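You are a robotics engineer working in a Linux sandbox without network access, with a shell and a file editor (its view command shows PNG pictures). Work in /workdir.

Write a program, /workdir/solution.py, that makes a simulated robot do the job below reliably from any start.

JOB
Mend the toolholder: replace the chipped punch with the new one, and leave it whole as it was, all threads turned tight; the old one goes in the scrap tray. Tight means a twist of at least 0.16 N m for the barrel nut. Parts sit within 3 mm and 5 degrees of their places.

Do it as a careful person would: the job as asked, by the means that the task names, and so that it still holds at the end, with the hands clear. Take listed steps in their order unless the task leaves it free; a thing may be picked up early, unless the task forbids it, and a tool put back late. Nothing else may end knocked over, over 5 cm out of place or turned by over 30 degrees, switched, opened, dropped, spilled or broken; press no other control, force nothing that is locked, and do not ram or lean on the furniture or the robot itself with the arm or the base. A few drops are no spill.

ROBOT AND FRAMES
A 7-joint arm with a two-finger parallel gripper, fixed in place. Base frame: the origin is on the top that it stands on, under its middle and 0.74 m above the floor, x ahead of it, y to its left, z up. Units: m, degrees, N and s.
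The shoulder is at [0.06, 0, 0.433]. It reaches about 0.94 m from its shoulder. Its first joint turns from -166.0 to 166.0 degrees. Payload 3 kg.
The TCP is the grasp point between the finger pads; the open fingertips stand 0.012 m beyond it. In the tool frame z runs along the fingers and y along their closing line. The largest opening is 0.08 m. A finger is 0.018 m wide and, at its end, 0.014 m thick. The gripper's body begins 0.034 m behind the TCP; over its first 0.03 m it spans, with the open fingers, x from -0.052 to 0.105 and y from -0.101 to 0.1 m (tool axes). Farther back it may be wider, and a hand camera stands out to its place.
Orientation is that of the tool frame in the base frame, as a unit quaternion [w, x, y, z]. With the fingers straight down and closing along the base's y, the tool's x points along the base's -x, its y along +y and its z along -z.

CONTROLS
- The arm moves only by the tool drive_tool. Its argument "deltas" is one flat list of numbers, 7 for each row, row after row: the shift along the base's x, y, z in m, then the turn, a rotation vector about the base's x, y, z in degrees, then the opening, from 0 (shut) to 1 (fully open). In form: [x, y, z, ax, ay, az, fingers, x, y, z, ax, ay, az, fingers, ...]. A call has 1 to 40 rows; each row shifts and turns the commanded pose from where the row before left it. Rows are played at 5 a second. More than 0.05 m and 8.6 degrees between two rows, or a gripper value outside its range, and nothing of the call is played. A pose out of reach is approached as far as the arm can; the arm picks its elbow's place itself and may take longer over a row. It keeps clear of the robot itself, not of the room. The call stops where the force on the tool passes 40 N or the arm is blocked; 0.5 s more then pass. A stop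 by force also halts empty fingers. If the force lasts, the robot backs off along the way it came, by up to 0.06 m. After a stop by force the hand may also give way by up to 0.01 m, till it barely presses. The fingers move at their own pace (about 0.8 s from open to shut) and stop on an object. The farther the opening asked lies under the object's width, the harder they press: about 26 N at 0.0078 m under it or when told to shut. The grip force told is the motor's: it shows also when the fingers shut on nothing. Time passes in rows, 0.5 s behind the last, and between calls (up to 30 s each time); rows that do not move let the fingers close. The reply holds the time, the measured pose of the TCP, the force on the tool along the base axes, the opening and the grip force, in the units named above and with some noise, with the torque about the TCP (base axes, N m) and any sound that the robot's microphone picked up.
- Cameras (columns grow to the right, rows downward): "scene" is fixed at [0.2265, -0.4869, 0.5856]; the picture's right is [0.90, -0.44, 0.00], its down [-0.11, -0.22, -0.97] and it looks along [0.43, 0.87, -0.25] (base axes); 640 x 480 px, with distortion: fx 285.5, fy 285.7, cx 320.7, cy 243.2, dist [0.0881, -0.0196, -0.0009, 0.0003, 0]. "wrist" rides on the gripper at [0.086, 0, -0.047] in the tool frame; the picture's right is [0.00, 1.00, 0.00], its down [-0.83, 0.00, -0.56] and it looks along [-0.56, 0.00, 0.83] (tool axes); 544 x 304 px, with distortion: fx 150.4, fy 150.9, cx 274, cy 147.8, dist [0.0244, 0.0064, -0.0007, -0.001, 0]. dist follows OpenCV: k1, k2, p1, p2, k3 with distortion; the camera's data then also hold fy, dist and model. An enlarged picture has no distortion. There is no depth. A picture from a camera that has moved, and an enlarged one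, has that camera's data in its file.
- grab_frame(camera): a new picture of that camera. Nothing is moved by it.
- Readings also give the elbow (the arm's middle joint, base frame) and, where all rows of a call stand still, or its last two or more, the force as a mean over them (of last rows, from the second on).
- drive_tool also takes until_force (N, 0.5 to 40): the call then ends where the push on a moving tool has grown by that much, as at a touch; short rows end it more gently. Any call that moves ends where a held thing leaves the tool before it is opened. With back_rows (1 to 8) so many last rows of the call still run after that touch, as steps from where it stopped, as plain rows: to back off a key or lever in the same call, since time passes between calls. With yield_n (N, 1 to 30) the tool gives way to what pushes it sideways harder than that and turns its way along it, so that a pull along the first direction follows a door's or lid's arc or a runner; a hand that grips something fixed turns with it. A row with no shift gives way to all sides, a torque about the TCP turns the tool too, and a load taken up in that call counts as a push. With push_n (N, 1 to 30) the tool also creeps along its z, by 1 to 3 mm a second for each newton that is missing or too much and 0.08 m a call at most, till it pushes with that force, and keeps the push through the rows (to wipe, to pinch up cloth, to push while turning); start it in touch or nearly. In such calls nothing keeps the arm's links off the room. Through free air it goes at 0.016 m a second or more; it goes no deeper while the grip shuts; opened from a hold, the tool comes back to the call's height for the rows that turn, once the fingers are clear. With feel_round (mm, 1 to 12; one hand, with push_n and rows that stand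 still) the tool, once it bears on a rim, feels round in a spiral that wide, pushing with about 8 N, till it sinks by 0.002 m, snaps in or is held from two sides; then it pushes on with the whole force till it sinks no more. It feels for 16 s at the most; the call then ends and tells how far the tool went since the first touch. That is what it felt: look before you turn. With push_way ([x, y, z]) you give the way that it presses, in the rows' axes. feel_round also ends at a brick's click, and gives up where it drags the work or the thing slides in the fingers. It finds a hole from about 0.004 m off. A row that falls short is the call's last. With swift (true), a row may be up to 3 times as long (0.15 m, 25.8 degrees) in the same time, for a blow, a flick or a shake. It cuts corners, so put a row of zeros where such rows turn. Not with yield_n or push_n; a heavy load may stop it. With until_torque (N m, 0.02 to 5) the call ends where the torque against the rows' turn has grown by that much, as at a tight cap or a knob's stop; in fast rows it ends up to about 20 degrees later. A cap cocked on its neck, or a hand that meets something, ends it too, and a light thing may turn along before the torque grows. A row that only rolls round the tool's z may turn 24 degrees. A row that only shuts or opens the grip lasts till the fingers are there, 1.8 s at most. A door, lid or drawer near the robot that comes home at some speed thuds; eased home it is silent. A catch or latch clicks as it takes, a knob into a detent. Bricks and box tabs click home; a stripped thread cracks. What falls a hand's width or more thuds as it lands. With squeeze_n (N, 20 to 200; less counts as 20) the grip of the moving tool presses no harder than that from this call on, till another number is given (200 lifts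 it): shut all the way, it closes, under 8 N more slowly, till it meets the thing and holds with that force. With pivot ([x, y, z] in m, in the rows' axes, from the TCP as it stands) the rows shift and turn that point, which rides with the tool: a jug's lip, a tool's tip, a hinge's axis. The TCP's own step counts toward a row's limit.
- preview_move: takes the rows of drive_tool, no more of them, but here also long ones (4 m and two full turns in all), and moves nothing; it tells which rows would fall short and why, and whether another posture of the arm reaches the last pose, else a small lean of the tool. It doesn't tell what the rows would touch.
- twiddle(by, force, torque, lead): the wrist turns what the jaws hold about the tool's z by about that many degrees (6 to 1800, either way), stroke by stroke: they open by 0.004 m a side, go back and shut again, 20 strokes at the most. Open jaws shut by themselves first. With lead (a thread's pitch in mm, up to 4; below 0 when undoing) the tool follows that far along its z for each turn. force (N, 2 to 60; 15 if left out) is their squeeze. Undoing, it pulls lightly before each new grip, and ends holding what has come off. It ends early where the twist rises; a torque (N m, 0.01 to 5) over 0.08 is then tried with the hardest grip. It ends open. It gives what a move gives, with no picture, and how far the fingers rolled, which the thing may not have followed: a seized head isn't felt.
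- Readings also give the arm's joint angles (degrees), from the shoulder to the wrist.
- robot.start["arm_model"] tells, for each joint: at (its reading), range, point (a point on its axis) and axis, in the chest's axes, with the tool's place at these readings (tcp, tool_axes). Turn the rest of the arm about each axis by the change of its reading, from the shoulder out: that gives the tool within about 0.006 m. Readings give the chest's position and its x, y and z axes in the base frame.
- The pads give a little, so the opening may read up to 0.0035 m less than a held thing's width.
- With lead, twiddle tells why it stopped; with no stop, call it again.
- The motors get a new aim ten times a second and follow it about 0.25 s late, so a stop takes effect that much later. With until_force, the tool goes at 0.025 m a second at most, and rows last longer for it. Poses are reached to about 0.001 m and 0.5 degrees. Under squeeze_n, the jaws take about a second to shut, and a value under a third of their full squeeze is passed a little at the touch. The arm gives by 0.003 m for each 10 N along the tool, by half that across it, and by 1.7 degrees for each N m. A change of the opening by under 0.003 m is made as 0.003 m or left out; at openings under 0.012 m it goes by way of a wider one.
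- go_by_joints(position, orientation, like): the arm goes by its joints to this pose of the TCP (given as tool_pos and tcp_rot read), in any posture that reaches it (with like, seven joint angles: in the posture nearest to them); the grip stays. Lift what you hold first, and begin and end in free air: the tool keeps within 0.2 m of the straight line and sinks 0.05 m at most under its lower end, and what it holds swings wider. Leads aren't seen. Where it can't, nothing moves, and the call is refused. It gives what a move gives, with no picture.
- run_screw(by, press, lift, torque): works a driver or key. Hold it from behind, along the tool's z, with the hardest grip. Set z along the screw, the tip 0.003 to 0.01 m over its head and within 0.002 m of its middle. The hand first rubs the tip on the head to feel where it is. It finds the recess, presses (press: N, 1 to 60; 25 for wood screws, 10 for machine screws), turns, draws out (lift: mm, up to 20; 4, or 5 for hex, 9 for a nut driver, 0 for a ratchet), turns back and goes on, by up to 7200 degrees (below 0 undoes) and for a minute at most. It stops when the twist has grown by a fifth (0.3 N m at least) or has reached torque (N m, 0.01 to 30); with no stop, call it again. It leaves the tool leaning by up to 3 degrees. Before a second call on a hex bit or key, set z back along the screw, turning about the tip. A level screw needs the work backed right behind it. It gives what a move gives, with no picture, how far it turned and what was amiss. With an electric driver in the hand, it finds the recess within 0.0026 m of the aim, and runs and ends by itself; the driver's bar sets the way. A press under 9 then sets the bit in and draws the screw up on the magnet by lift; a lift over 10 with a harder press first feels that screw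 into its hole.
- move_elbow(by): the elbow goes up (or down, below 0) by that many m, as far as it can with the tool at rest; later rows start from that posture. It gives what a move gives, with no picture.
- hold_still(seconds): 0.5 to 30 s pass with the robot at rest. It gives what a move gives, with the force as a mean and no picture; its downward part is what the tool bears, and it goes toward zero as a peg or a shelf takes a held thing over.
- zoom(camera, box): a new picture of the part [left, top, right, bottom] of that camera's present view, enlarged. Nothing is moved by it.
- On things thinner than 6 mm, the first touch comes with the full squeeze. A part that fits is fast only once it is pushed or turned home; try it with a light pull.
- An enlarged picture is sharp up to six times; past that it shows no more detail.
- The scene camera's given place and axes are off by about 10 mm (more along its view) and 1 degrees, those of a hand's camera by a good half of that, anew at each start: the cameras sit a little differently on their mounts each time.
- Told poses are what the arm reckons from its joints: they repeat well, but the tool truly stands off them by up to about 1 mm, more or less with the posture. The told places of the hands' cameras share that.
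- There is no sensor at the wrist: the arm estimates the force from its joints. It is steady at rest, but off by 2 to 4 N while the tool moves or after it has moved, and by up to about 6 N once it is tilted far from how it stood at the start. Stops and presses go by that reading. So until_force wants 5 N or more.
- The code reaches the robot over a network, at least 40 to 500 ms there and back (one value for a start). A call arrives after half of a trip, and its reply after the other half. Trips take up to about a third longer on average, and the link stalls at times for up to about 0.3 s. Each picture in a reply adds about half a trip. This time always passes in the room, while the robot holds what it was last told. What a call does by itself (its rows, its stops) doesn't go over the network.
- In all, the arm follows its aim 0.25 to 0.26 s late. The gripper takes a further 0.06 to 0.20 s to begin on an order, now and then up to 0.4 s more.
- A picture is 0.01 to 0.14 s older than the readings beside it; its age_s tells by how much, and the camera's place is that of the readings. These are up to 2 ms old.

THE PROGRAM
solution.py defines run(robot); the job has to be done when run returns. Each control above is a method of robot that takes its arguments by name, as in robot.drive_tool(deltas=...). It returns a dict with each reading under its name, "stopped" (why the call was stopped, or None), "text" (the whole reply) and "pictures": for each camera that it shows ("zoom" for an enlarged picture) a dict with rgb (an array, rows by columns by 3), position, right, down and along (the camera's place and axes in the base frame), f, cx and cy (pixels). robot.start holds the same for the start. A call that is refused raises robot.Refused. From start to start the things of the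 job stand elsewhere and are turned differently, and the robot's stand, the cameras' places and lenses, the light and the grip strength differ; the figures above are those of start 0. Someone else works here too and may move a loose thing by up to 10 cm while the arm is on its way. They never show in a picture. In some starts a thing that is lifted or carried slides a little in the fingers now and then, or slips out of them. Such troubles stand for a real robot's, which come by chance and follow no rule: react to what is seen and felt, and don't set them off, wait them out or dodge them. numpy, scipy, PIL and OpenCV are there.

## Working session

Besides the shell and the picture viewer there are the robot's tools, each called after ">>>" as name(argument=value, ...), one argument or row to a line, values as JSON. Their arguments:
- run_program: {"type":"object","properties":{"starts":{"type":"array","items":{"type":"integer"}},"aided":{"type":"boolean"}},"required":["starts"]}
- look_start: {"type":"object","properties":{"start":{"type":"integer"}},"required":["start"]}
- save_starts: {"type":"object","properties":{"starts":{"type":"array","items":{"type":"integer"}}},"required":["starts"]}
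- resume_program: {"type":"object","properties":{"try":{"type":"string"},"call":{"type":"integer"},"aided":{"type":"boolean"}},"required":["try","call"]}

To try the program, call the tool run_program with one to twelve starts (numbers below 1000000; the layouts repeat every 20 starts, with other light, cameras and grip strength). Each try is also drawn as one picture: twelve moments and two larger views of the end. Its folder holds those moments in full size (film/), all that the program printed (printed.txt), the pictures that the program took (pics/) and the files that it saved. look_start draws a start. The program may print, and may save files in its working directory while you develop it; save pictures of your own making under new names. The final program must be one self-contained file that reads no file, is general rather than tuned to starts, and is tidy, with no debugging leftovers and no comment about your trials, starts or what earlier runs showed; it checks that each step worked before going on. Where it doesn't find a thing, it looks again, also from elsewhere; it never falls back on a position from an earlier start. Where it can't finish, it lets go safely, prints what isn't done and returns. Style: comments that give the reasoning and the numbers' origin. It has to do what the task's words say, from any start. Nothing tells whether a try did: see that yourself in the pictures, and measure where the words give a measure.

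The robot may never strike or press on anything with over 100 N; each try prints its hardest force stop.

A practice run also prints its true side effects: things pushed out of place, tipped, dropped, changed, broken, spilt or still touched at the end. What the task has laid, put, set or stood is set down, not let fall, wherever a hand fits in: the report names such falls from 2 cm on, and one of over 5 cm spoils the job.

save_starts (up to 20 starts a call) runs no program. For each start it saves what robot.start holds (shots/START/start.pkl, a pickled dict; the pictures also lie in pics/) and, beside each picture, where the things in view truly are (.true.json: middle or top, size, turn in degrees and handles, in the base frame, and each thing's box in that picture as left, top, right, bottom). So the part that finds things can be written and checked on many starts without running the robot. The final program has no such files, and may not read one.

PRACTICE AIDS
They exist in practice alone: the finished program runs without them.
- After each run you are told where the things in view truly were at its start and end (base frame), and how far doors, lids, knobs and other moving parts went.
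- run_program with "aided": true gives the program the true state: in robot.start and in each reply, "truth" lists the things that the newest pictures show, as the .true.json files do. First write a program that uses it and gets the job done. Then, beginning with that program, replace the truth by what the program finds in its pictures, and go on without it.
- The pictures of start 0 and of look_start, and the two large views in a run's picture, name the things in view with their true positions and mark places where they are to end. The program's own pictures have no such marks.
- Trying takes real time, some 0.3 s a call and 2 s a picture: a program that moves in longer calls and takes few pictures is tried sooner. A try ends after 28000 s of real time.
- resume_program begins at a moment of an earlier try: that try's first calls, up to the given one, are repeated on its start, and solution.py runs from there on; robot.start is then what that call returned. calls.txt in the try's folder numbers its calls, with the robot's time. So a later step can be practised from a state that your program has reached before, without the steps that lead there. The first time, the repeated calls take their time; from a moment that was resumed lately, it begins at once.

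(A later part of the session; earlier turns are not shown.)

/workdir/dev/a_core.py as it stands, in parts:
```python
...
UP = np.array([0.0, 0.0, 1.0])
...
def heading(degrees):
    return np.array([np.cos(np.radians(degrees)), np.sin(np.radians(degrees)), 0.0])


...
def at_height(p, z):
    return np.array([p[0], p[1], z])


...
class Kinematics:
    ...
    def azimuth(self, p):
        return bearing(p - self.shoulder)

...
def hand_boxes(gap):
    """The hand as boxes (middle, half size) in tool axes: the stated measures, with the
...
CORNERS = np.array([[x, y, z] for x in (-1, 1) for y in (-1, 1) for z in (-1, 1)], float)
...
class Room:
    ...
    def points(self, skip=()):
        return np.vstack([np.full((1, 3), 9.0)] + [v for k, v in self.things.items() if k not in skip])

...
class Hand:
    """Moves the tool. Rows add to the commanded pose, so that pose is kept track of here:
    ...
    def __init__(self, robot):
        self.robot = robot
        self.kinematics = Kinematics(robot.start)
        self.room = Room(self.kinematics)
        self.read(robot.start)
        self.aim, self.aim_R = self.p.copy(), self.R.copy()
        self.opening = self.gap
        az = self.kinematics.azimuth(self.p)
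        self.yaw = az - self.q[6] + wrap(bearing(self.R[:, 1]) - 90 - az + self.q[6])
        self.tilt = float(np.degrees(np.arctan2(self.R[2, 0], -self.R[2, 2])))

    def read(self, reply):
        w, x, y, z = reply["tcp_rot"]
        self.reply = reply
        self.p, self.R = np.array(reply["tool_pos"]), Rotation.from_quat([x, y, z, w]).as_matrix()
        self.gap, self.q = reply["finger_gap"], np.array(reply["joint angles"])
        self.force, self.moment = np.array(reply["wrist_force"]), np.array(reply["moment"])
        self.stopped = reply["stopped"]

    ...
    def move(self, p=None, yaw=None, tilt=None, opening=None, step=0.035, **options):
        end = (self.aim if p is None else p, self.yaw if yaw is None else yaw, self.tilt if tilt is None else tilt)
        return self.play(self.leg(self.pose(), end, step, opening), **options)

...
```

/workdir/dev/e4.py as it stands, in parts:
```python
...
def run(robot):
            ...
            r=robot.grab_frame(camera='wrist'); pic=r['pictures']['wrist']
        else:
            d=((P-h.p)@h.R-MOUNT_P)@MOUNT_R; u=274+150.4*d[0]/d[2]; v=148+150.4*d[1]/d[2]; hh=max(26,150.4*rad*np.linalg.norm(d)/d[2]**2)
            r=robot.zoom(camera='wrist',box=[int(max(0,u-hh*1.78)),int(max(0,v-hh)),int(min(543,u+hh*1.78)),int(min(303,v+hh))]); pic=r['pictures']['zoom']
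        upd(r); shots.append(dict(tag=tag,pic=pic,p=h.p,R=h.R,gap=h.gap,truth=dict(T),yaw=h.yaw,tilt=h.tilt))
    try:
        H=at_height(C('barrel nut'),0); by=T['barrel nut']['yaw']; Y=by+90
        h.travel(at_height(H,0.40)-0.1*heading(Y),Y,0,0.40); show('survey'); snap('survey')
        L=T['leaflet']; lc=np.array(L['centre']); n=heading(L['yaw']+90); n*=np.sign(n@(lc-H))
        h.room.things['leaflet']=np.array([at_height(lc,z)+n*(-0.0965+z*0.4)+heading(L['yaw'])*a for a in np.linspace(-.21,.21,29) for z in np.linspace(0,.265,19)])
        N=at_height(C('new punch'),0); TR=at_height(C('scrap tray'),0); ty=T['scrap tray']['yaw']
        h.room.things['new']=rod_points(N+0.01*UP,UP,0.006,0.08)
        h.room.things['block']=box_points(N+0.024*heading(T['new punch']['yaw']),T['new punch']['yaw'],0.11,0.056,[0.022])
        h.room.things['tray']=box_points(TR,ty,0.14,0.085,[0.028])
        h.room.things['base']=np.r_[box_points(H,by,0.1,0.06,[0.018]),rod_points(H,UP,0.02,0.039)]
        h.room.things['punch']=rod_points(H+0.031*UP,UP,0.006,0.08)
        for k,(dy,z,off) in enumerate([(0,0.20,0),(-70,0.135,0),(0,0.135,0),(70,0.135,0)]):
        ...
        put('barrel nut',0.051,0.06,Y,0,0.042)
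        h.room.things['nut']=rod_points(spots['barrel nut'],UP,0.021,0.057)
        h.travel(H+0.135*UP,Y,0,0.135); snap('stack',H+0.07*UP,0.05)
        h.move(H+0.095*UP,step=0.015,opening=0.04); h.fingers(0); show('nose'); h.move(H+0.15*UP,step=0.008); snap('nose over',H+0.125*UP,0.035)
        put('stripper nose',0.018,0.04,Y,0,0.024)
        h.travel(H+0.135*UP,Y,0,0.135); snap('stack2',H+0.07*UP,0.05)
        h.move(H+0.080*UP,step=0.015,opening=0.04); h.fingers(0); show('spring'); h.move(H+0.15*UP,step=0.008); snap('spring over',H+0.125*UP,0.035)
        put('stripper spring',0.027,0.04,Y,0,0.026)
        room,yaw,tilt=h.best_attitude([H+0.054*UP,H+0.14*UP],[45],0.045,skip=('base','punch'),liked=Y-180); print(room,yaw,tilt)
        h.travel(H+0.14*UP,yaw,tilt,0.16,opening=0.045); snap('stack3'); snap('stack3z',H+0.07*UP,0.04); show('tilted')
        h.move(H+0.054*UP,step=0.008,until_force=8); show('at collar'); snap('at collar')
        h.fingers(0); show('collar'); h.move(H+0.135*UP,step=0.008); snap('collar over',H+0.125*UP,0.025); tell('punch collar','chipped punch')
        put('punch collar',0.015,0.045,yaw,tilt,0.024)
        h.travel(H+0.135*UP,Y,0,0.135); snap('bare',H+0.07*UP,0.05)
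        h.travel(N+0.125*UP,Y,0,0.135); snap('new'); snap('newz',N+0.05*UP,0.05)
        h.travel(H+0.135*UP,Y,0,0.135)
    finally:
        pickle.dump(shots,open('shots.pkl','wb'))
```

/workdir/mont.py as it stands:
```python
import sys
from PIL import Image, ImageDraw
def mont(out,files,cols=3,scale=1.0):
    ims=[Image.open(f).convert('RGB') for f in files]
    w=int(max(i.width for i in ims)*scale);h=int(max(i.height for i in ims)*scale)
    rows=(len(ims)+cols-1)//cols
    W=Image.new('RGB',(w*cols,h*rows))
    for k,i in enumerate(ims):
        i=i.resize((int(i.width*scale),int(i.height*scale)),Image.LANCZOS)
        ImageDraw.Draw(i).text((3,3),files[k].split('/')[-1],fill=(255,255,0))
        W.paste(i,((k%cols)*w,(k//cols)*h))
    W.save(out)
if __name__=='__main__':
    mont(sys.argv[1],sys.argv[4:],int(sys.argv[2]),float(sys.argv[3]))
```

View /tmp/a.png

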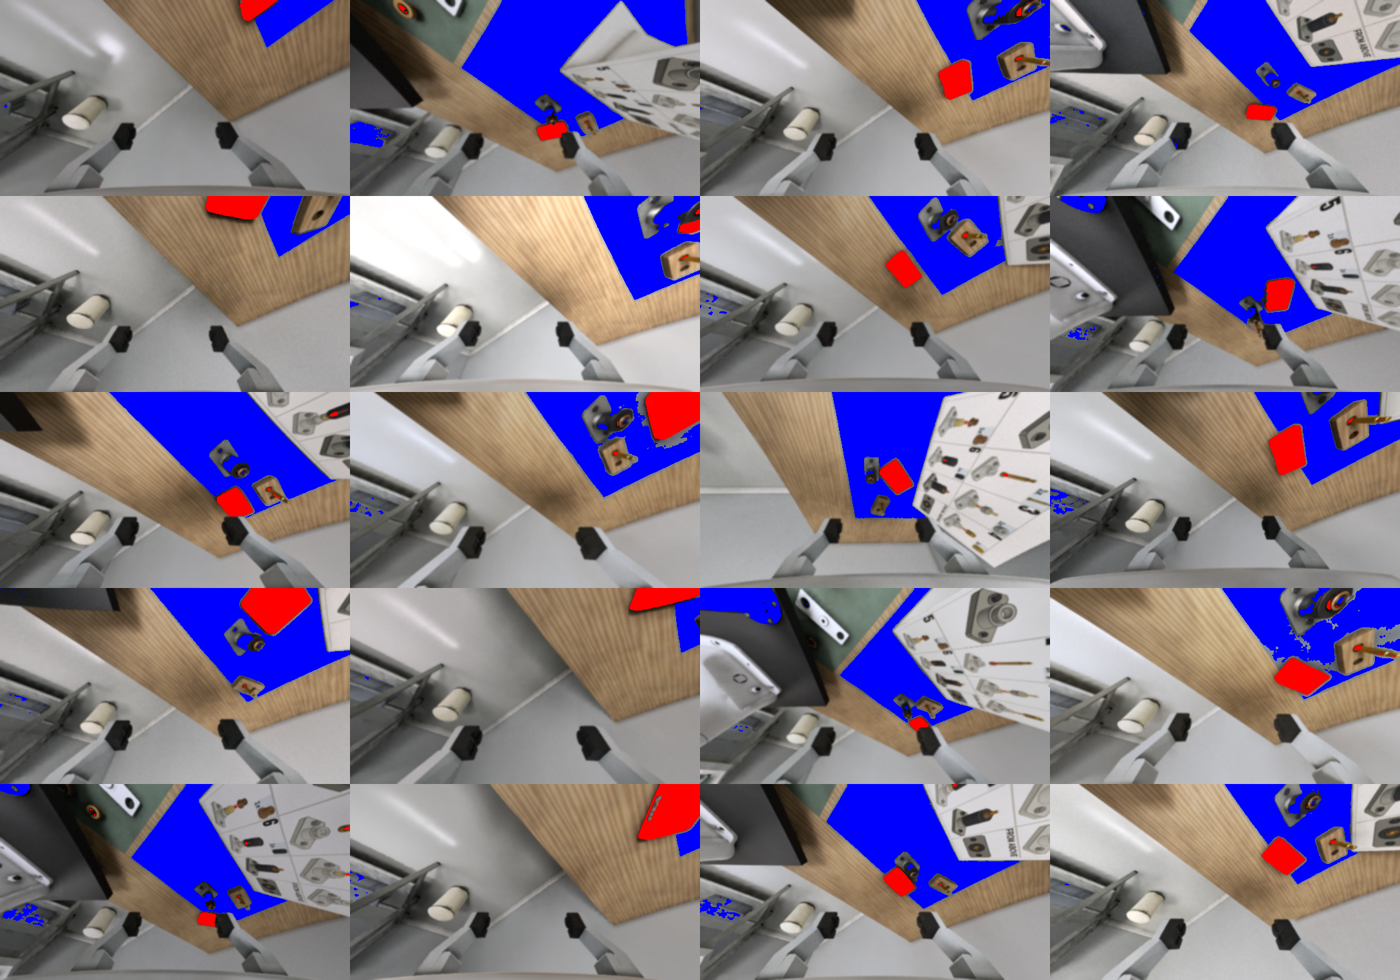

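```bash
cd /workdir; cat > /tmp/t.py <<'E'
import pickle,numpy as np
from scipy.spatial.transform import Rotation as Rot
np.set_printoptions(precision=4, suppress=True, linewidth=200)
for s in range(0,20,2):
    d=pickle.load(open(f'shots/{s}/start.pkl','rb')); c=d['pictures']['wrist']
    w,x,y,z=d['tcp_rot']; R=Rot.from_quat([x,y,z,w]).as_matrix()
    print(s,(c['position']-d['tool_pos'])@R,c['right']@R,c['along']@R,c['cx'],c['cy'],c['fy'],c['dist'])
E
python3 /tmp/t.py
```

```text
0 [ 0.0852  0.001  -0.0474] [0.0011 1.     0.0004] [-0.5631  0.0003  0.8264] 274.0 147.8 150.9 [ 0.0244  0.0064 -0.0007 -0.001   0.    ]
2 [ 0.0865 -0.     -0.0472] [-0.0014  1.      0.0014] [-0.5615 -0.0019  0.8274] 274.0 147.8 150.9 [ 0.0244  0.0064 -0.0007 -0.001   0.    ]
4 [ 0.0847 -0.0001 -0.0472] [0.002  1.     0.0008] [-0.5619  0.0004  0.8272] 274.0 147.8 150.9 [ 0.0244  0.0064 -0.0007 -0.001   0.    ]
6 [ 0.0861  0.0011 -0.0475] [-0.001   1.     -0.0028] [-0.5632  0.0017  0.8264] 274.0 147.8 150.9 [ 0.0244  0.0064 -0.0007 -0.001   0.    ]
8 [ 0.0904  0.0012 -0.0442] [ 0.0006  1.     -0.0004] [-0.5617  0.0006  0.8274] 274.0 147.8 150.9 [ 0.0244  0.0064 -0.0007 -0.001   0.    ]
10 [ 0.085  -0.0006 -0.047 ] [0.0002 1.     0.0012] [-0.5619 -0.0009  0.8272] 274.0 147.8 150.9 [ 0.0244  0.0064 -0.0007 -0.001   0.    ]
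12 [ 0.0849  0.001  -0.0473] [-0.0011  1.      0.0006] [-0.5618 -0.001   0.8273] 274.0 147.8 150.9 [ 0.0244  0.0064 -0.0007 -0.001   0.    ]
14 [ 0.0852  0.0009 -0.0474] [ 0.0008  1.     -0.0002] [-0.5633  0.0006  0.8262] 274.0 147.8 150.9 [ 0.0244  0.0064 -0.0007 -0.001   0.    ]
16 [ 0.0854  0.001  -0.0476] [-0.0017  1.      0.0016] [-0.5619 -0.0022  0.8272] 274.0 147.8 150.9 [ 0.0244  0.0064 -0.0007 -0.001   0.    ]
18 [ 0.0859  0.001  -0.0473] [0.0009 1.     0.0012] [-0.5613 -0.0005  0.8276] 274.0 147.8 150.9 [ 0.0244  0.0064 -0.0007 -0.001   0.    ]
```

```bash
cd /workdir
cat > dev/b_vision.py <<'E'


# ---------------------------------------------------------------- seeing

class View:
    """One picture of the hand camera, colour balanced, with the pose it was taken from."""

    def __init__(self, picture, eye, tool):
        self.eye, (self.tool_p, self.tool_R, self.gap) = eye, tool
        self.told_p = np.array(picture["position"])
        self.told_R = Rotation.from_matrix(np.column_stack([picture[k] for k in ("right", "down", "along")])).as_matrix()
        self.focal = np.array([picture["f"], picture.get("fy", picture["f"])])
        self.centre = np.array([picture["cx"], picture["cy"]])
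        self.dist = picture.get("dist")
        self.rgb = picture["rgb"].astype(np.float32) / eye.cast
        self.size = np.array(self.rgb.shape[1::-1])
        logs = np.log(cv2.GaussianBlur(self.rgb, (0, 0), 0.9) + 4)
        # Brightness and two ratios of colours; shade changes only the first.
        self.tone = np.dstack([logs[..., 1], logs[..., 0] - logs[..., 1], logs[..., 2] - logs[..., 1]])

    def camera(self, mount=None):
        mount = self.eye.mount if mount is None else mount
        return self.told_p + self.told_R @ mount[:3], self.told_R @ Rotation.from_rotvec(mount[3:]).as_matrix()

    def project(self, points, mount=None):
        c, C = self.camera(mount)
        d = (points - c) @ C
        xy = np.clip(d[..., :2] / np.maximum(d[..., 2:], 1e-3), -4, 4)
        if self.dist is not None:
            k1, k2, p1, p2, _ = self.dist
            x, y, r2 = xy[..., 0], xy[..., 1], np.sum(xy * xy, -1)
            grow = 1 + k1 * r2 + k2 * r2 * r2
            xy = np.stack([x * grow + 2 * p1 * x * y + p2 * (r2 + 2 * x * x), y * grow + p1 * (r2 + 2 * y * y) + 2 * p2 * x * y], -1)
        return self.centre + self.focal * xy

    def sees(self, points, margin=2):
        """Which points lie in the picture and not behind a finger."""
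        uv = self.project(points)
        seen = np.all((uv > margin) & (uv < self.size - 1 - margin), -1)
        eye = (self.camera()[0] - self.tool_p) @ self.tool_R
        rays = (points - self.tool_p) @ self.tool_R - eye
        rays = np.where(np.abs(rays) < 1e-9, 1e-9, rays)
        for middle, half in list(zip(*hand_boxes(self.gap)))[:5]:
            a, b = ((middle + s * (half + self.eye.doubt) - eye) / rays for s in (-1, 1))
            enter, leave = np.minimum(a, b).max(-1), np.maximum(a, b).min(-1)
            seen &= ~((enter < leave) & (enter < 1) & (leave > 0))
        return seen

    def sample(self, image, uv):
        flat = uv.reshape(-1, 2).astype(np.float32)
        padded = np.resize(flat, (-(-len(flat) // 1000), 1000, 2))
        values = cv2.remap(image, padded, None, cv2.INTER_LINEAR, borderMode=cv2.BORDER_REPLICATE)
        return values.reshape(-1, *image.shape[2:])[:len(flat)].reshape(*uv.shape[:-1], *image.shape[2:])

    def tones(self, points):
        """Tone at these points, NaN where they are not seen."""
        return np.where(self.sees(points)[..., None], self.sample(self.tone, self.project(points)), np.nan)


class Eye:
    """The hand camera: takes pictures and knows its colour cast and its error of mounting."""

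    def __init__(self, robot, hand):
        self.robot, self.hand = robot, hand
        self.mount = np.zeros(6)
        self.doubt = 0.008
        # The first picture's lowest quarter shows walls, floor and fingers, all grey.
        picture = robot.start["pictures"]["wrist"]
        low = cv2.blur(picture["rgb"].astype(np.float32), (3, 3))[picture["rgb"].shape[0] * 3 // 4:].reshape(-1, 3)
        low = low[(low.max(1) < 245) & (low.min(1) > 40)]
        self.cast = np.median(low / low[:, 1:2], axis=0).astype(np.float32)
        self.first = View(picture, self, self.tool())

    def tool(self):
        return self.hand.p, self.hand.R, self.hand.gap

    def look(self, box=None):
        if box is None:
            return View(self.robot.grab_frame(camera="wrist")["pictures"]["wrist"], self, self.tool())
        return View(self.robot.zoom(camera="wrist", box=[int(v) for v in box])["pictures"]["zoom"], self, self.tool())

    def look_at(self, points, border=0.006):
        """An enlarged picture that just holds these points."""
        first = self.first
        as_at_first = first.tool_p + ((np.array(points) - self.hand.p) @ self.hand.R) @ first.tool_R.T
        uv = first.project((as_at_first[:, None] + border * CORNERS).reshape(-1, 3))
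        middle = (uv.max(0) + uv.min(0)) / 2
        half = first.size / 2 * np.clip(np.max(np.ptp(uv, axis=0) / first.size), 1 / 6, 0.98)
        middle = np.clip(middle, half, first.size - 1 - half)
        return self.look(np.r_[middle - half, middle + half])


def is_mat(tone):
    return (tone[..., 2] - tone[..., 1] > 0.09) & (tone[..., 2] > 0.035) & (tone[..., 0] > np.log(45))


def is_red(tone):
    return (tone[..., 1] > 0.55) & (tone[..., 2] > -0.45)


def ground_grid(middle, half, cell, z=0.0):
    steps = np.arange(-half, half + cell / 2, cell)
    x, y = np.meshgrid(middle[0] + steps, middle[1] + steps, indexing="ij")
    return np.dstack([x, y, np.full_like(x, z)])


def share_of_views(views, points, test):
    """For each point: the share of the views that see it in which it passes the test."""
    tones = np.array([v.tones(points) for v in views])
    return test(tones).sum(0) / np.maximum(np.isfinite(tones[..., 0]).sum(0), 1)


def largest_patch(mask):
    labels, count = ndimage.label(mask)
    return labels == 1 + np.argmax(np.bincount(labels.ravel())[1:]) if count else mask
E
cat > dev/e5.py <<'E'
import pickle
def run(robot):
    hand=Hand(robot); eye=Eye(robot,hand); out={'pan':[],'close':[],'zoom':[]}
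    hand.move(at_height(hand.p,0.42))
    az=hand.kinematics.azimuth(hand.p)
    for turn in (-55,45,145):
        hand.move(yaw=az+turn); out['pan'].append(eye.look())
    grid=ground_grid(hand.p,0.7,0.005)
    mat=largest_patch(ndimage.binary_opening(share_of_views(out['pan'],grid,is_mat)>0.5,iterations=3))
    near=ndimage.distance_transform_edt(~mat)*0.005<0.2
    red=largest_patch((share_of_views(out['pan'],grid+0.015*UP,is_red)>0.5)&near)
    print(grid[mat].mean(0),mat.sum()*25e-6,grid[red].mean(0),red.sum()*25e-6)
    focus=(grid[mat].mean(0)+grid[red].mean(0))/2
    az=hand.kinematics.azimuth(focus)
    for turn in (70,15,-40):
        hand.move(at_height(focus,0.35)-0.1*heading(az+turn),az+turn)
        print(hand.stopped,hand.q)
        out['close'].append(eye.look()); out['zoom'].append(eye.look([102,0,442,190]))
    def raw(v):
        d=dict(v.__dict__); d.pop('eye'); d.pop('tone'); d['rgb']=np.round(d['rgb']*eye.cast).astype(np.uint8); return d
    pickle.dump({'cast':eye.cast,**{k:[raw(v) for v in vs] for k,vs in out.items()}},open('survey.pkl','wb'))
E
cat dev/a_core.py dev/b_vision.py dev/e5.py > solution.py
```

```text
(no output)
```

>>> run_program(
  starts=[0,1,2,5,7,9,10,12,13,14],
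)

```text
start 0: the program crashed; ended at 0 s after 1 calls; force stops 0; side effects: none; picture: runs/008_start0/film.png
truly, at the start (base frame, m): new punch middle [0.196, 0.582, 0.05], turned 56.0 degrees; stripper nose middle [0.148, 0.481, 0.088], turned 45.0 degrees; barrel nut middle [0.148, 0.481, 0.06], turned 45.0 degrees; unit scrap top [0.294, 0.514, 0.004], turned 35.0 degrees; scrap tray middle [0.294, 0.514, 0.014], turned 35.0 degrees
truly, at the end (base frame, m): new punch middle [0.196, 0.582, 0.05], turned 56.0 degrees; stripper nose middle [0.148, 0.481, 0.088], turned 45.0 degrees; barrel nut middle [0.148, 0.481, 0.06], turned 45.0 degrees; unit scrap top [0.294, 0.514, 0.004], turned 35.0 degrees; scrap tray middle [0.294, 0.514, 0.014], turned 35.0 degrees
Traceback (most recent call last):
  File "solution.py", line 410, in run
    hand.move(at_height(hand.p,0.42))
    ~~~~~~~~~^^^^^^^^^^^^^^^^^^^^^^^^
  File "solution.py", line 224, in move
    return self.play(self.leg(self.pose(), end, step, opening), **options)
           ~~~~~~~~~^^^^^^^^^^^^^^^^^^^^^^^^^^^^^^^^^^^^^^^^^^^^^^^^^^^^^^
  File "solution.py", line 189, in play
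    self.read(self.robot.drive_tool(deltas=[float(v) for v in rows], **options))
              ~~~~~~~~~~~~~~~~~~~~~^^^^^^^^^^^^^^^^^^^^^^^^^^^^^^^^^^^^^^^^^^^^
Refused: 1.00125 is not a number from 0 to 1

start 1: the program ran to its end; ended at 22 s after 16 calls; force stops 0; side effects: none; picture: runs/008_start1/film.png
truly, at the start (base frame, m): new punch middle [0.303, 0.801, 0.05], turned 35.0 degrees; stripper nose middle [0.219, 0.622, 0.088], turned 45.0 degrees; barrel nut middle [0.219, 0.622, 0.06], turned 45.0 degrees; chipped punch middle [0.219, 0.622, 0.071], turned 45.0 degrees; unit scrap top [0.383, 0.66, 0.004], turned 109.0 degrees; punch plate middle [-0.127, 0.325, 0.011], turned 45.0 degrees; guide bush middle [-0.067, 0.265, 0.012], turned 45.0 degrees; leaflet middle [0.112, 0.875, 0.133], turned 56.0 degrees; guide bush middle [-0.113, 0.219, 0.012], turned 45.0 degrees; scrap tray middle [0.383, 0.66, 0.014], turned 109.0 degrees
truly, at the end (base frame, m): new punch middle [0.303, 0.801, 0.05], turned 35.0 degrees; stripper nose middle [0.219, 0.622, 0.088], turned 45.0 degrees; barrel nut middle [0.219, 0.622, 0.06], turned 45.0 degrees; chipped punch middle [0.219, 0.622, 0.071], turned 45.0 degrees; unit scrap top [0.383, 0.66, 0.004], turned 109.0 degrees; leaflet middle [0.112, 0.875, 0.133], turned 56.0 degrees; scrap tray middle [0.383, 0.66, 0.014], turned 109.0 degrees; punch block middle [0.323, 0.815, 0.011], turned 35.0 degrees
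[0.05048422 0.62169064 0.        ] 0.15762500000000002 [0.39368736 0.66236468 0.        ] 0.01345
None [ 87.4  20.7 -22.2 104.6   9.1  56.7 -84.3]
None [100.    9.1 -27.5 120.8   5.3  51.  -21.1]
None [111.2  13.7 -30.4 115.4   8.2  53.1  40.6]

start 2: the program ran to its end; ended at 19 s after 16 calls; force stops 0; side effects: none; picture: runs/008_start2/film.png
truly, at the start (base frame, m): new punch middle [0.294, 0.747, 0.05], turned 47.0 degrees; stripper nose middle [0.184, 0.587, 0.088], turned 45.0 degrees; barrel nut middle [0.184, 0.587, 0.06], turned 45.0 degrees; chipped punch middle [0.184, 0.587, 0.071], turned 45.0 degrees; unit scrap top [0.378, 0.601, 0.004], turned 33.0 degrees; scrap tray middle [0.378, 0.601, 0.014], turned 33.0 degrees
truly, at the end (base frame, m): new punch middle [0.294, 0.747, 0.05], turned 47.0 degrees; stripper nose middle [0.184, 0.587, 0.088], turned 45.0 degrees; barrel nut middle [0.184, 0.587, 0.06], turned 45.0 degrees; chipped punch middle [0.184, 0.587, 0.071], turned 45.0 degrees; unit scrap top [0.378, 0.601, 0.004], turned 33.0 degrees; leaflet middle [0.041, 0.789, 0.133], turned 39.0 degrees; scrap tray middle [0.378, 0.601, 0.014], turned 33.0 degrees; punch block middle [0.31, 0.764, 0.011], turned 47.0 degrees
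[0.07285239 0.56805235 0.        ] 0.1444 [0.37668834 0.59978139 0.        ] 0.012225
None [ 95.4  12.6 -31.7 117.2   8.4  52.6 -85.1]
None [101.5  -0.3 -30.1 131.8  -0.4  48.4 -17.4]
None [104.3   3.8 -23.2 127.1   1.7  49.6  45.8]

start 5: the program ran to its end; ended at 19 s after 16 calls; force stops 0; side effects: none; picture: runs/008_start5/film.png
truly, at the start (base frame, m): new punch middle [0.364, 0.806, 0.05], turned 45.0 degrees; stripper nose middle [0.254, 0.658, 0.088], turned 45.0 degrees; barrel nut middle [0.254, 0.658, 0.06], turned 45.0 degrees; chipped punch middle [0.254, 0.658, 0.071], turned 45.0 degrees; unit scrap top [0.22, 0.76, 0.004], turned 28.0 degrees
truly, at the end (base frame, m): new punch middle [0.364, 0.806, 0.05], turned 45.0 degrees; stripper nose middle [0.254, 0.658, 0.088], turned 45.0 degrees; barrel nut middle [0.254, 0.658, 0.06], turned 45.0 degrees; chipped punch middle [0.254, 0.658, 0.071], turned 45.0 degrees; unit scrap top [0.22, 0.76, 0.004], turned 28.0 degrees; leaflet middle [0.102, 0.915, 0.133], turned 48.0 degrees; scrap tray middle [0.22, 0.76, 0.014], turned 28.0 degrees
[0.1284276  0.63805867 0.        ] 0.152975 [0.22926995 0.76865962 0.        ] 0.01065
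None [ 83.2  28.8 -12.8  90.9   7.   61.2 -81.7]
None [ 96.8  17.3 -20.3 109.2   7.2  54.5 -21.9]
None [108.3  22.  -24.8 103.2  10.8  57.1  39.1]

start 7: the program ran to its end; ended at 22 s after 16 calls; force stops 0; side effects: none; picture: runs/008_start7/film.png
truly, at the start (base frame, m): new punch middle [0.303, 0.559, 0.05], turned 35.0 degrees; stripper nose middle [0.184, 0.516, 0.088], turned 45.0 degrees; barrel nut middle [0.184, 0.516, 0.06], turned 45.0 degrees; chipped punch middle [0.184, 0.516, 0.071], turned 45.0 degrees; unit scrap top [0.126, 0.616, 0.004], turned 10.0 degrees; punch plate middle [-0.163, 0.219, 0.011], turned 45.0 degrees; scrap tray middle [0.126, 0.616, 0.014], turned 10.0 degrees; leaflet middle [-0.021, 0.734, 0.133], turned 45.0 degrees
truly, at the end (base frame, m): new punch middle [0.303, 0.559, 0.05], turned 35.0 degrees; stripper nose middle [0.184, 0.516, 0.088], turned 45.0 degrees; barrel nut middle [0.184, 0.516, 0.06], turned 45.0 degrees; chipped punch middle [0.184, 0.516, 0.071], turned 45.0 degrees; unit scrap top [0.126, 0.616, 0.004], turned 10.0 degrees; leaflet middle [-0.021, 0.734, 0.133], turned 45.0 degrees; scrap tray middle [0.126, 0.616, 0.014], turned 10.0 degrees
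[-0.0055572   0.45135573  0.        ] 0.11565 [0.12927373 0.6141     0.        ] 0.012275000000000001
None [ 8.270e+01 -8.000e-01 -3.600e+00  1.323e+02  1.000e-01  4.870e+01
 -8.060e+01]
None [ 85.4 -12.6   1.  145.7   0.3  46.7 -18.4]
None [ 83.3  -8.8  14.4 141.3   2.9  47.2  46.1]

start 9: the program ran to its end; ended at 21 s after 16 calls; force stops 0; side effects: none; picture: runs/008_start9/film.png
truly, at the start (base frame, m): new punch middle [0.305, 0.7, 0.05], turned 40.0 degrees; stripper nose middle [0.219, 0.622, 0.088], turned 45.0 degrees; barrel nut middle [0.219, 0.622, 0.06], turned 45.0 degrees; chipped punch middle [0.219, 0.622, 0.071], turned 45.0 degrees; unit scrap top [0.195, 0.794, 0.004], turned -136.0 degrees; punch block middle [0.323, 0.716, 0.011], turned 40.0 degrees
truly, at the end (base frame, m): new punch middle [0.305, 0.7, 0.05], turned 40.0 degrees; stripper nose middle [0.219, 0.622, 0.088], turned 45.0 degrees; barrel nut middle [0.219, 0.622, 0.06], turned 45.0 degrees; chipped punch middle [0.219, 0.622, 0.071], turned 45.0 degrees; unit scrap top [0.195, 0.794, 0.004], turned -136.0 degrees; leaflet middle [0.012, 0.855, 0.133], turned 45.0 degrees; scrap tray middle [0.195, 0.794, 0.014], turned -136.0 degrees; punch block middle [0.323, 0.716, 0.011], turned 40.0 degrees
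[0.12666264 0.64243664 0.        ] 0.172625 [0.18684382 0.80189576 0.        ] 0.014150000000000001
None [ 83.2  31.4 -10.8  86.6   6.5  62.5 -81.2]
None [ 97.4  19.8 -19.  105.4   7.3  56.  -22.1]
None [109.   24.7 -24.2  99.   11.6  58.8  38.7]

start 10: the program ran to its end; ended at 20 s after 16 calls; force stops 0; side effects: none; picture: runs/008_start10/film.png
truly, at the start (base frame, m): new punch middle [0.722, 0.333, 0.05], turned -19.0 degrees; stripper nose middle [0.545, 0.285, 0.088], turned 0.0 degrees; barrel nut middle [0.545, 0.285, 0.06], turned 0.0 degrees; chipped punch middle [0.545, 0.285, 0.071], turned 0.0 degrees; unit scrap top [0.579, 0.392, 0.004], turned 38.0 degrees; scrap tray middle [0.579, 0.392, 0.014], turned 38.0 degrees; leaflet middle [0.537, 0.596, 0.133], turned 1.0 degrees; punch block middle [0.744, 0.325, 0.011], turned -19.0 degrees
truly, at the end (base frame, m): new punch middle [0.722, 0.333, 0.05], turned -19.0 degrees; stripper nose middle [0.545, 0.285, 0.088], turned 0.0 degrees; barrel nut middle [0.545, 0.285, 0.06], turned 0.0 degrees; chipped punch middle [0.545, 0.285, 0.071], turned 0.0 degrees; unit scrap top [0.579, 0.392, 0.004], turned 38.0 degrees; leaflet middle [0.537, 0.596, 0.133], turned 1.0 degrees; scrap tray middle [0.579, 0.392, 0.014], turned 38.0 degrees
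[0.52348496 0.34753808 0.        ] 0.165525 [0.58167754 0.38924147 0.        ] 0.011575
None [ 38.9  12.1 -11.8 115.5   3.3  52.8 -81.5]
None [ 4.490e+01  1.000e+00 -1.090e+01  1.301e+02  1.000e-01  4.910e+01
 -1.760e+01]
None [ 49.9   4.7  -6.3 125.4   0.7  50.   46.5]

start 12: the program ran to its end; ended at 19 s after 16 calls; force stops 0; side effects: none; picture: runs/008_start12/film.png
truly, at the start (base frame, m): new punch middle [0.398, 0.629, 0.05], turned 68.0 degrees; stripper nose middle [0.219, 0.552, 0.088], turned 45.0 degrees; barrel nut middle [0.219, 0.552, 0.06], turned 45.0 degrees; chipped punch middle [0.219, 0.552, 0.071], turned 45.0 degrees; unit scrap top [0.136, 0.602, 0.004], turned -123.0 degrees; scrap tray middle [0.136, 0.602, 0.014], turned -123.0 degrees
truly, at the end (base frame, m): new punch middle [0.398, 0.629, 0.05], turned 68.0 degrees; stripper nose middle [0.219, 0.552, 0.088], turned 45.0 degrees; barrel nut middle [0.219, 0.552, 0.06], turned 45.0 degrees; chipped punch middle [0.219, 0.552, 0.071], turned 45.0 degrees; unit scrap top [0.136, 0.602, 0.004], turned -123.0 degrees; scrap tray middle [0.136, 0.602, 0.014], turned -123.0 degrees; leaflet middle [0.053, 0.775, 0.133], turned 45.0 degrees
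[0.12081136 0.56977548 0.        ] 0.163775 [0.13249656 0.60844955 0.        ] 0.013825
None [103.    9.8 -29.7 120.4   6.2  51.1 -83.6]
None [106.7  -2.9 -26.1 134.7  -1.6  47.7 -16.7]
None [108.3   1.2 -17.6 130.1   0.2  48.6  47.2]

start 13: the program ran to its end; ended at 22 s after 16 calls; force stops 0; side effects: none; picture: runs/008_start13/film.png
truly, at the start (base frame, m): new punch middle [0.456, 0.725, 0.05], turned 58.0 degrees; barrel nut middle [0.254, 0.587, 0.06], turned 45.0 degrees; unit scrap top [0.381, 0.56, 0.004], turned 98.0 degrees
truly, at the end (base frame, m): new punch middle [0.456, 0.725, 0.05], turned 58.0 degrees; stripper nose middle [0.254, 0.587, 0.088], turned 45.0 degrees; barrel nut middle [0.254, 0.587, 0.06], turned 45.0 degrees; chipped punch middle [0.254, 0.587, 0.071], turned 45.0 degrees; unit scrap top [0.381, 0.56, 0.004], turned 98.0 degrees; scrap tray middle [0.381, 0.56, 0.014], turned 98.0 degrees; leaflet middle [0.106, 0.845, 0.133], turned 48.0 degrees
[0.13388451 0.61492234 0.        ] 0.17655 [0.37883636 0.56451142 0.        ] 0.011825
None [ 53.   13.1  10.  114.1  -2.7  53.2 -76.9]
None [ 58.1   1.8  10.7 129.2  -0.6  48.8 -17.2]
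None [ 64.1   5.9  14.5 124.1  -2.3  50.3  48.6]

start 14: the program ran to its end; ended at 21 s after 16 calls; force stops 0; side effects: none; picture: runs/008_start14/film.png
truly, at the start (base frame, m): new punch middle [0.23, 0.665, 0.05], turned 64.0 degrees; stripper nose middle [0.219, 0.552, 0.088], turned 45.0 degrees; barrel nut middle [0.219, 0.552, 0.06], turned 45.0 degrees; chipped punch middle [0.219, 0.552, 0.071], turned 45.0 degrees; unit scrap top [0.417, 0.685, 0.004], turned 41.0 degrees; punch plate middle [-0.127, 0.255, 0.011], turned 45.0 degrees; leaflet middle [-0.021, 0.682, 0.133], turned 45.0 degrees; screw shank middle [-0.226, 0.29, 0.024], turned 45.0 degrees; guide bush middle [-0.067, 0.194, 0.012], turned 45.0 degrees
truly, at the end (base frame, m): new punch middle [0.23, 0.665, 0.05], turned 64.0 degrees; stripper nose middle [0.219, 0.552, 0.088], turned 45.0 degrees; barrel nut middle [0.219, 0.552, 0.06], turned 45.0 degrees; chipped punch middle [0.219, 0.552, 0.071], turned 45.0 degrees; unit scrap top [0.417, 0.685, 0.004], turned 41.0 degrees; punch block middle [0.24, 0.687, 0.011], turned 64.0 degrees; leaflet middle [-0.021, 0.682, 0.133], turned 45.0 degrees; scrap tray middle [0.417, 0.685, 0.014], turned 41.0 degrees
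[0.15973926 0.56052225 0.        ] 0.1373 [0.4204978  0.69392819 0.        ] 0.01135
None [ 81.4  22.1 -22.4 102.8  10.   57.4 -84.8]
None [ 95.2  10.7 -28.9 119.    6.8  51.8 -22.3]
None [106.1  15.1 -31.7 114.1  10.1  53.2  39.5]
```

```bash
cd /workdir; python3 mont.py /tmp/a.png 4 0.85 $(for d in $(ls -d runs/008_*); do ls $d/pics/*zoom.png | head -2; done)
```

```text
ls: cannot access 'runs/008_start0/pics/*zoom.png': No such file or directory
```

View /tmp/a.png

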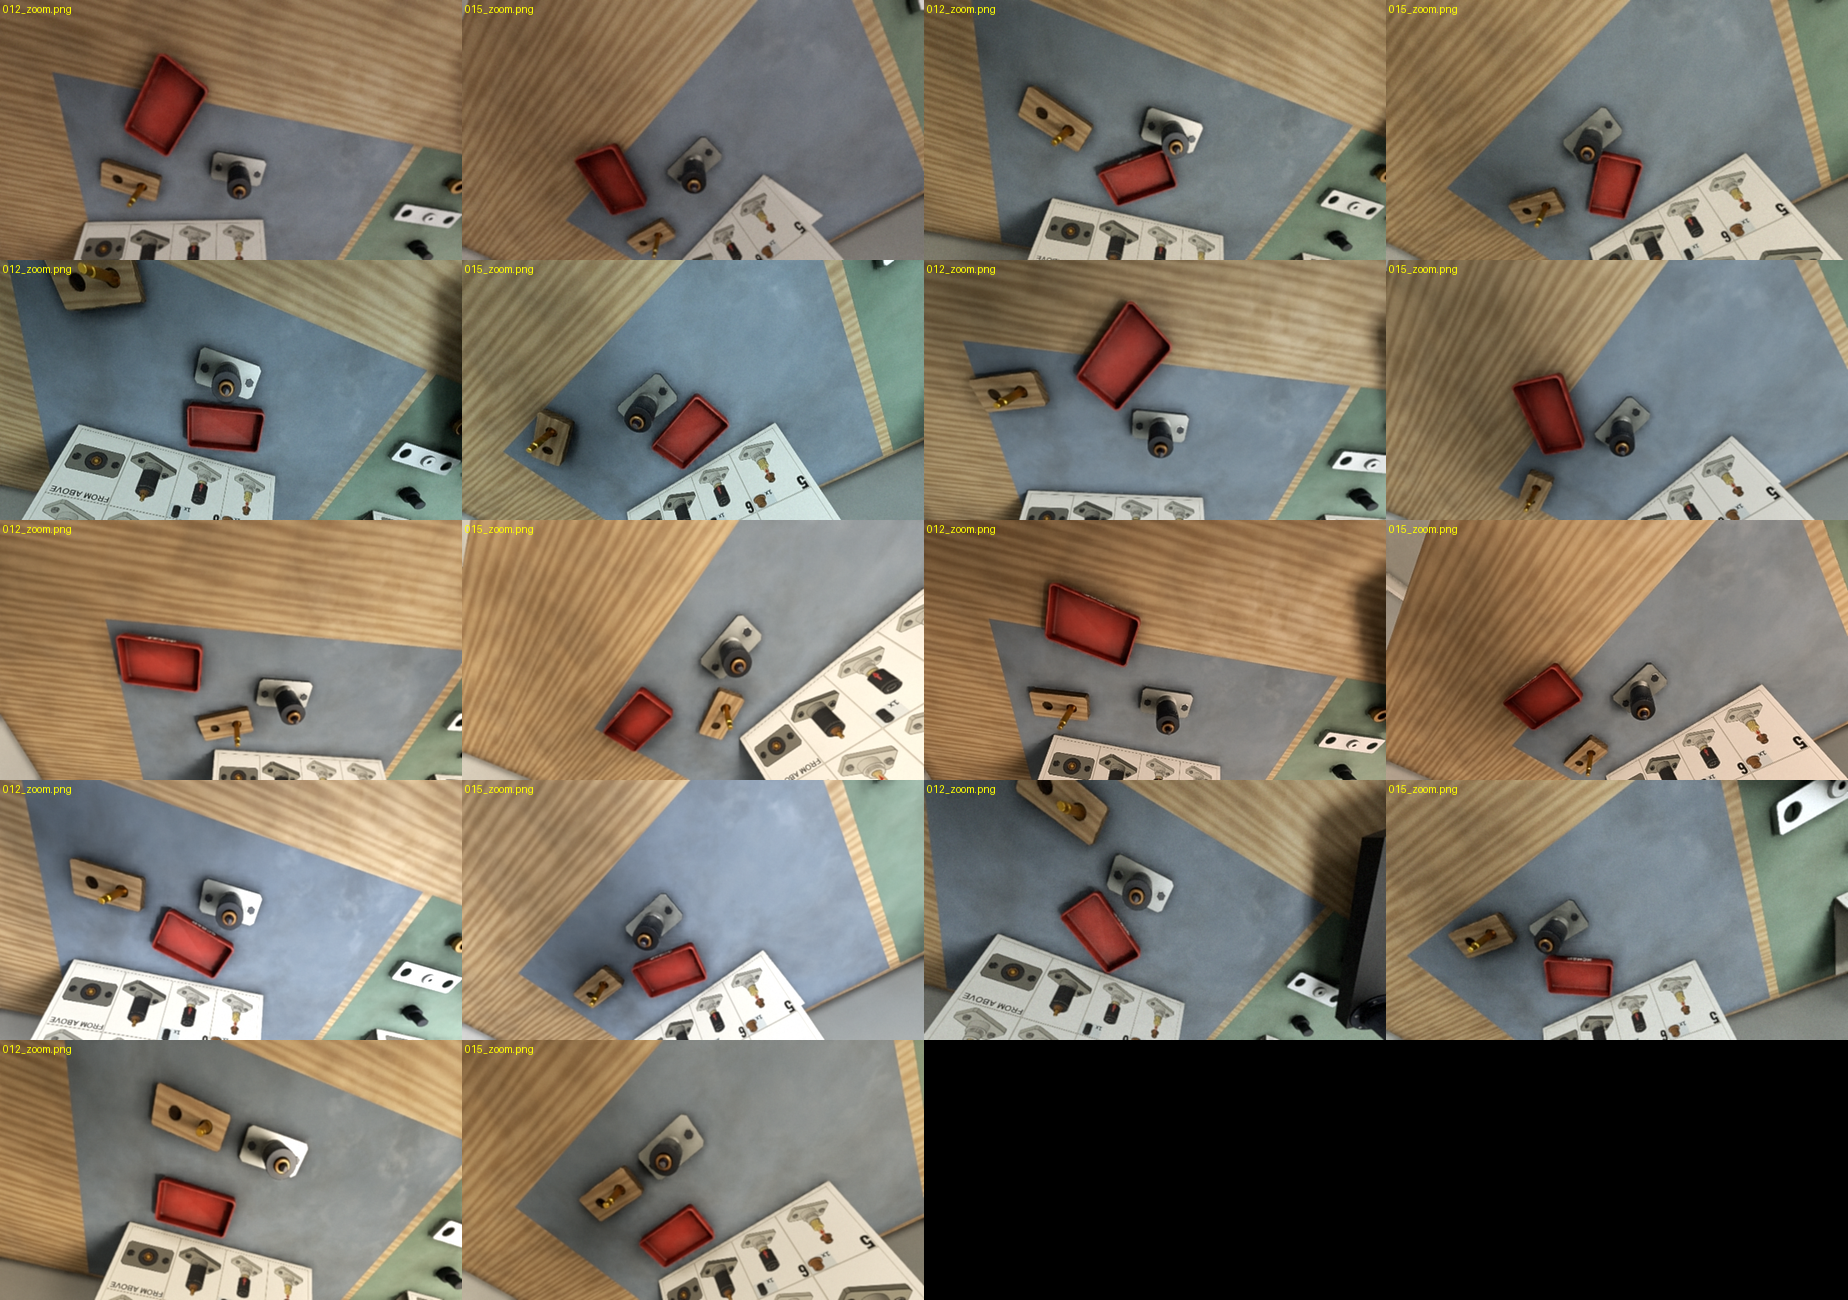

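```bash
cd /workdir; sed -i 's/        self.opening = self.gap$/        self.opening = min(self.gap, FULL_GAP)/' dev/a_core.py
cat > dev/rec.py <<'E'


# ---- dev recording
import pickle, sys
np.set_printoptions(precision=4, suppress=True, linewidth=200)
SHOTS=[]; TRUTH={}; LOGF=open('log.txt','w')
def log(*a): print(*a,file=LOGF,flush=True)
class Spy:
    def __init__(s,r): s._r=r; s.start=r.start; s.Refused=r.Refused; s.upd(r.start)
    def upd(s,r):
        for t in r.get('truth') or []: TRUTH[t['name']]=t
    def __getattr__(s,n):
        f=getattr(s._r,n)
        def g(**k):
            r=f(**k); s.upd(r); return r
        return g
def raw(v):
    d={k:x for k,x in v.__dict__.items() if k not in('eye','tone')}; d['rgb']=np.round(d['rgb']*v.eye.cast).astype(np.uint8); d['cast']=v.eye.cast; d['mount']=v.eye.mount.copy(); return d
def keep(tag,v): SHOTS.append(dict(raw(v),tag=tag,truth=dict(TRUTH))); return v
def dump(): pickle.dump(SHOTS,open('shots.pkl','wb'))
E
python3 - <<'E'
s=open('dev/e4.py').read()
i=s.index('def run'); j=s.index('    try:')
s='''def run(robot):
    robot=Spy(robot); h=Hand(robot); eye=Eye(robot,h); T=TRUTH
    def C(n): return np.array(T[n]['centre'])
    def show(tag): log(tag,'t',h.reply['clock'],'err',((h.p-h.aim)*1000).round(1),'p',h.p,'F',h.force,'M',h.moment,'gap',h.gap,'q',h.q.round(),(h.stopped or '')[:40], h.reply.get('sound',''))
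    def tell(*ns):
        for n in ns: log('     ',n,T[n]['centre'],T[n]['yaw'],T[n].get('tilt'),T[n].get('foot_top_z'))
    def snap(tag,P=None,rad=0.03):
        keep(tag,eye.look() if P is None else eye.look_at([P],rad*0.7))
'''+s[j:]
s=s.replace("L=T['leaflet']; lc=np.array(L['centre']); n=","L=T.get('leaflet',dict(centre=[0.041,0.789,0.133],yaw=39)); lc=np.array(L['centre']); n=")
s=s.replace("pickle.dump(shots,open('shots.pkl','wb'))","dump()").replace("print(room","log(room")
open('dev/e4.py','w').write(s)
E
cat dev/a_core.py dev/b_vision.py dev/rec.py dev/e4.py > solution.py
```

```text
(no output)
```

>>> run_program(
  starts=[2],
  aided=true,
)

```text
start 2: the program ran to its end; ended at 190 s after 106 calls; force stops 0; side effects: none; picture: runs/009_start2/film.png
truly, at the start (base frame, m): new punch middle [0.294, 0.747, 0.05], turned 47.0 degrees; stripper nose middle [0.184, 0.587, 0.088], turned 45.0 degrees; barrel nut middle [0.184, 0.587, 0.06], turned 45.0 degrees; chipped punch middle [0.184, 0.587, 0.071], turned 45.0 degrees; unit scrap top [0.378, 0.601, 0.004], turned 33.0 degrees; scrap tray middle [0.378, 0.601, 0.014], turned 33.0 degrees
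truly, at the end (base frame, m): new punch middle [0.294, 0.747, 0.05], turned 47.0 degrees; punch collar middle [0.114, 0.461, 0.007], turned 45.0 degrees; stripper spring middle [0.071, 0.517, 0.012], turned 45.0 degrees; stripper nose middle [0.029, 0.559, 0.011], turned 45.0 degrees; barrel nut middle [-0.02, 0.425, 0.029], turned 109.0 degrees; chipped punch middle [0.184, 0.587, 0.071], turned 45.0 degrees; unit scrap top [0.378, 0.601, 0.004], turned 33.0 degrees; scrap tray middle [0.378, 0.601, 0.014], turned 33.0 degrees; leaflet middle [0.041, 0.789, 0.133], turned 39.0 degrees; punch block middle [0.31, 0.764, 0.011], turned 47.0 degrees
```

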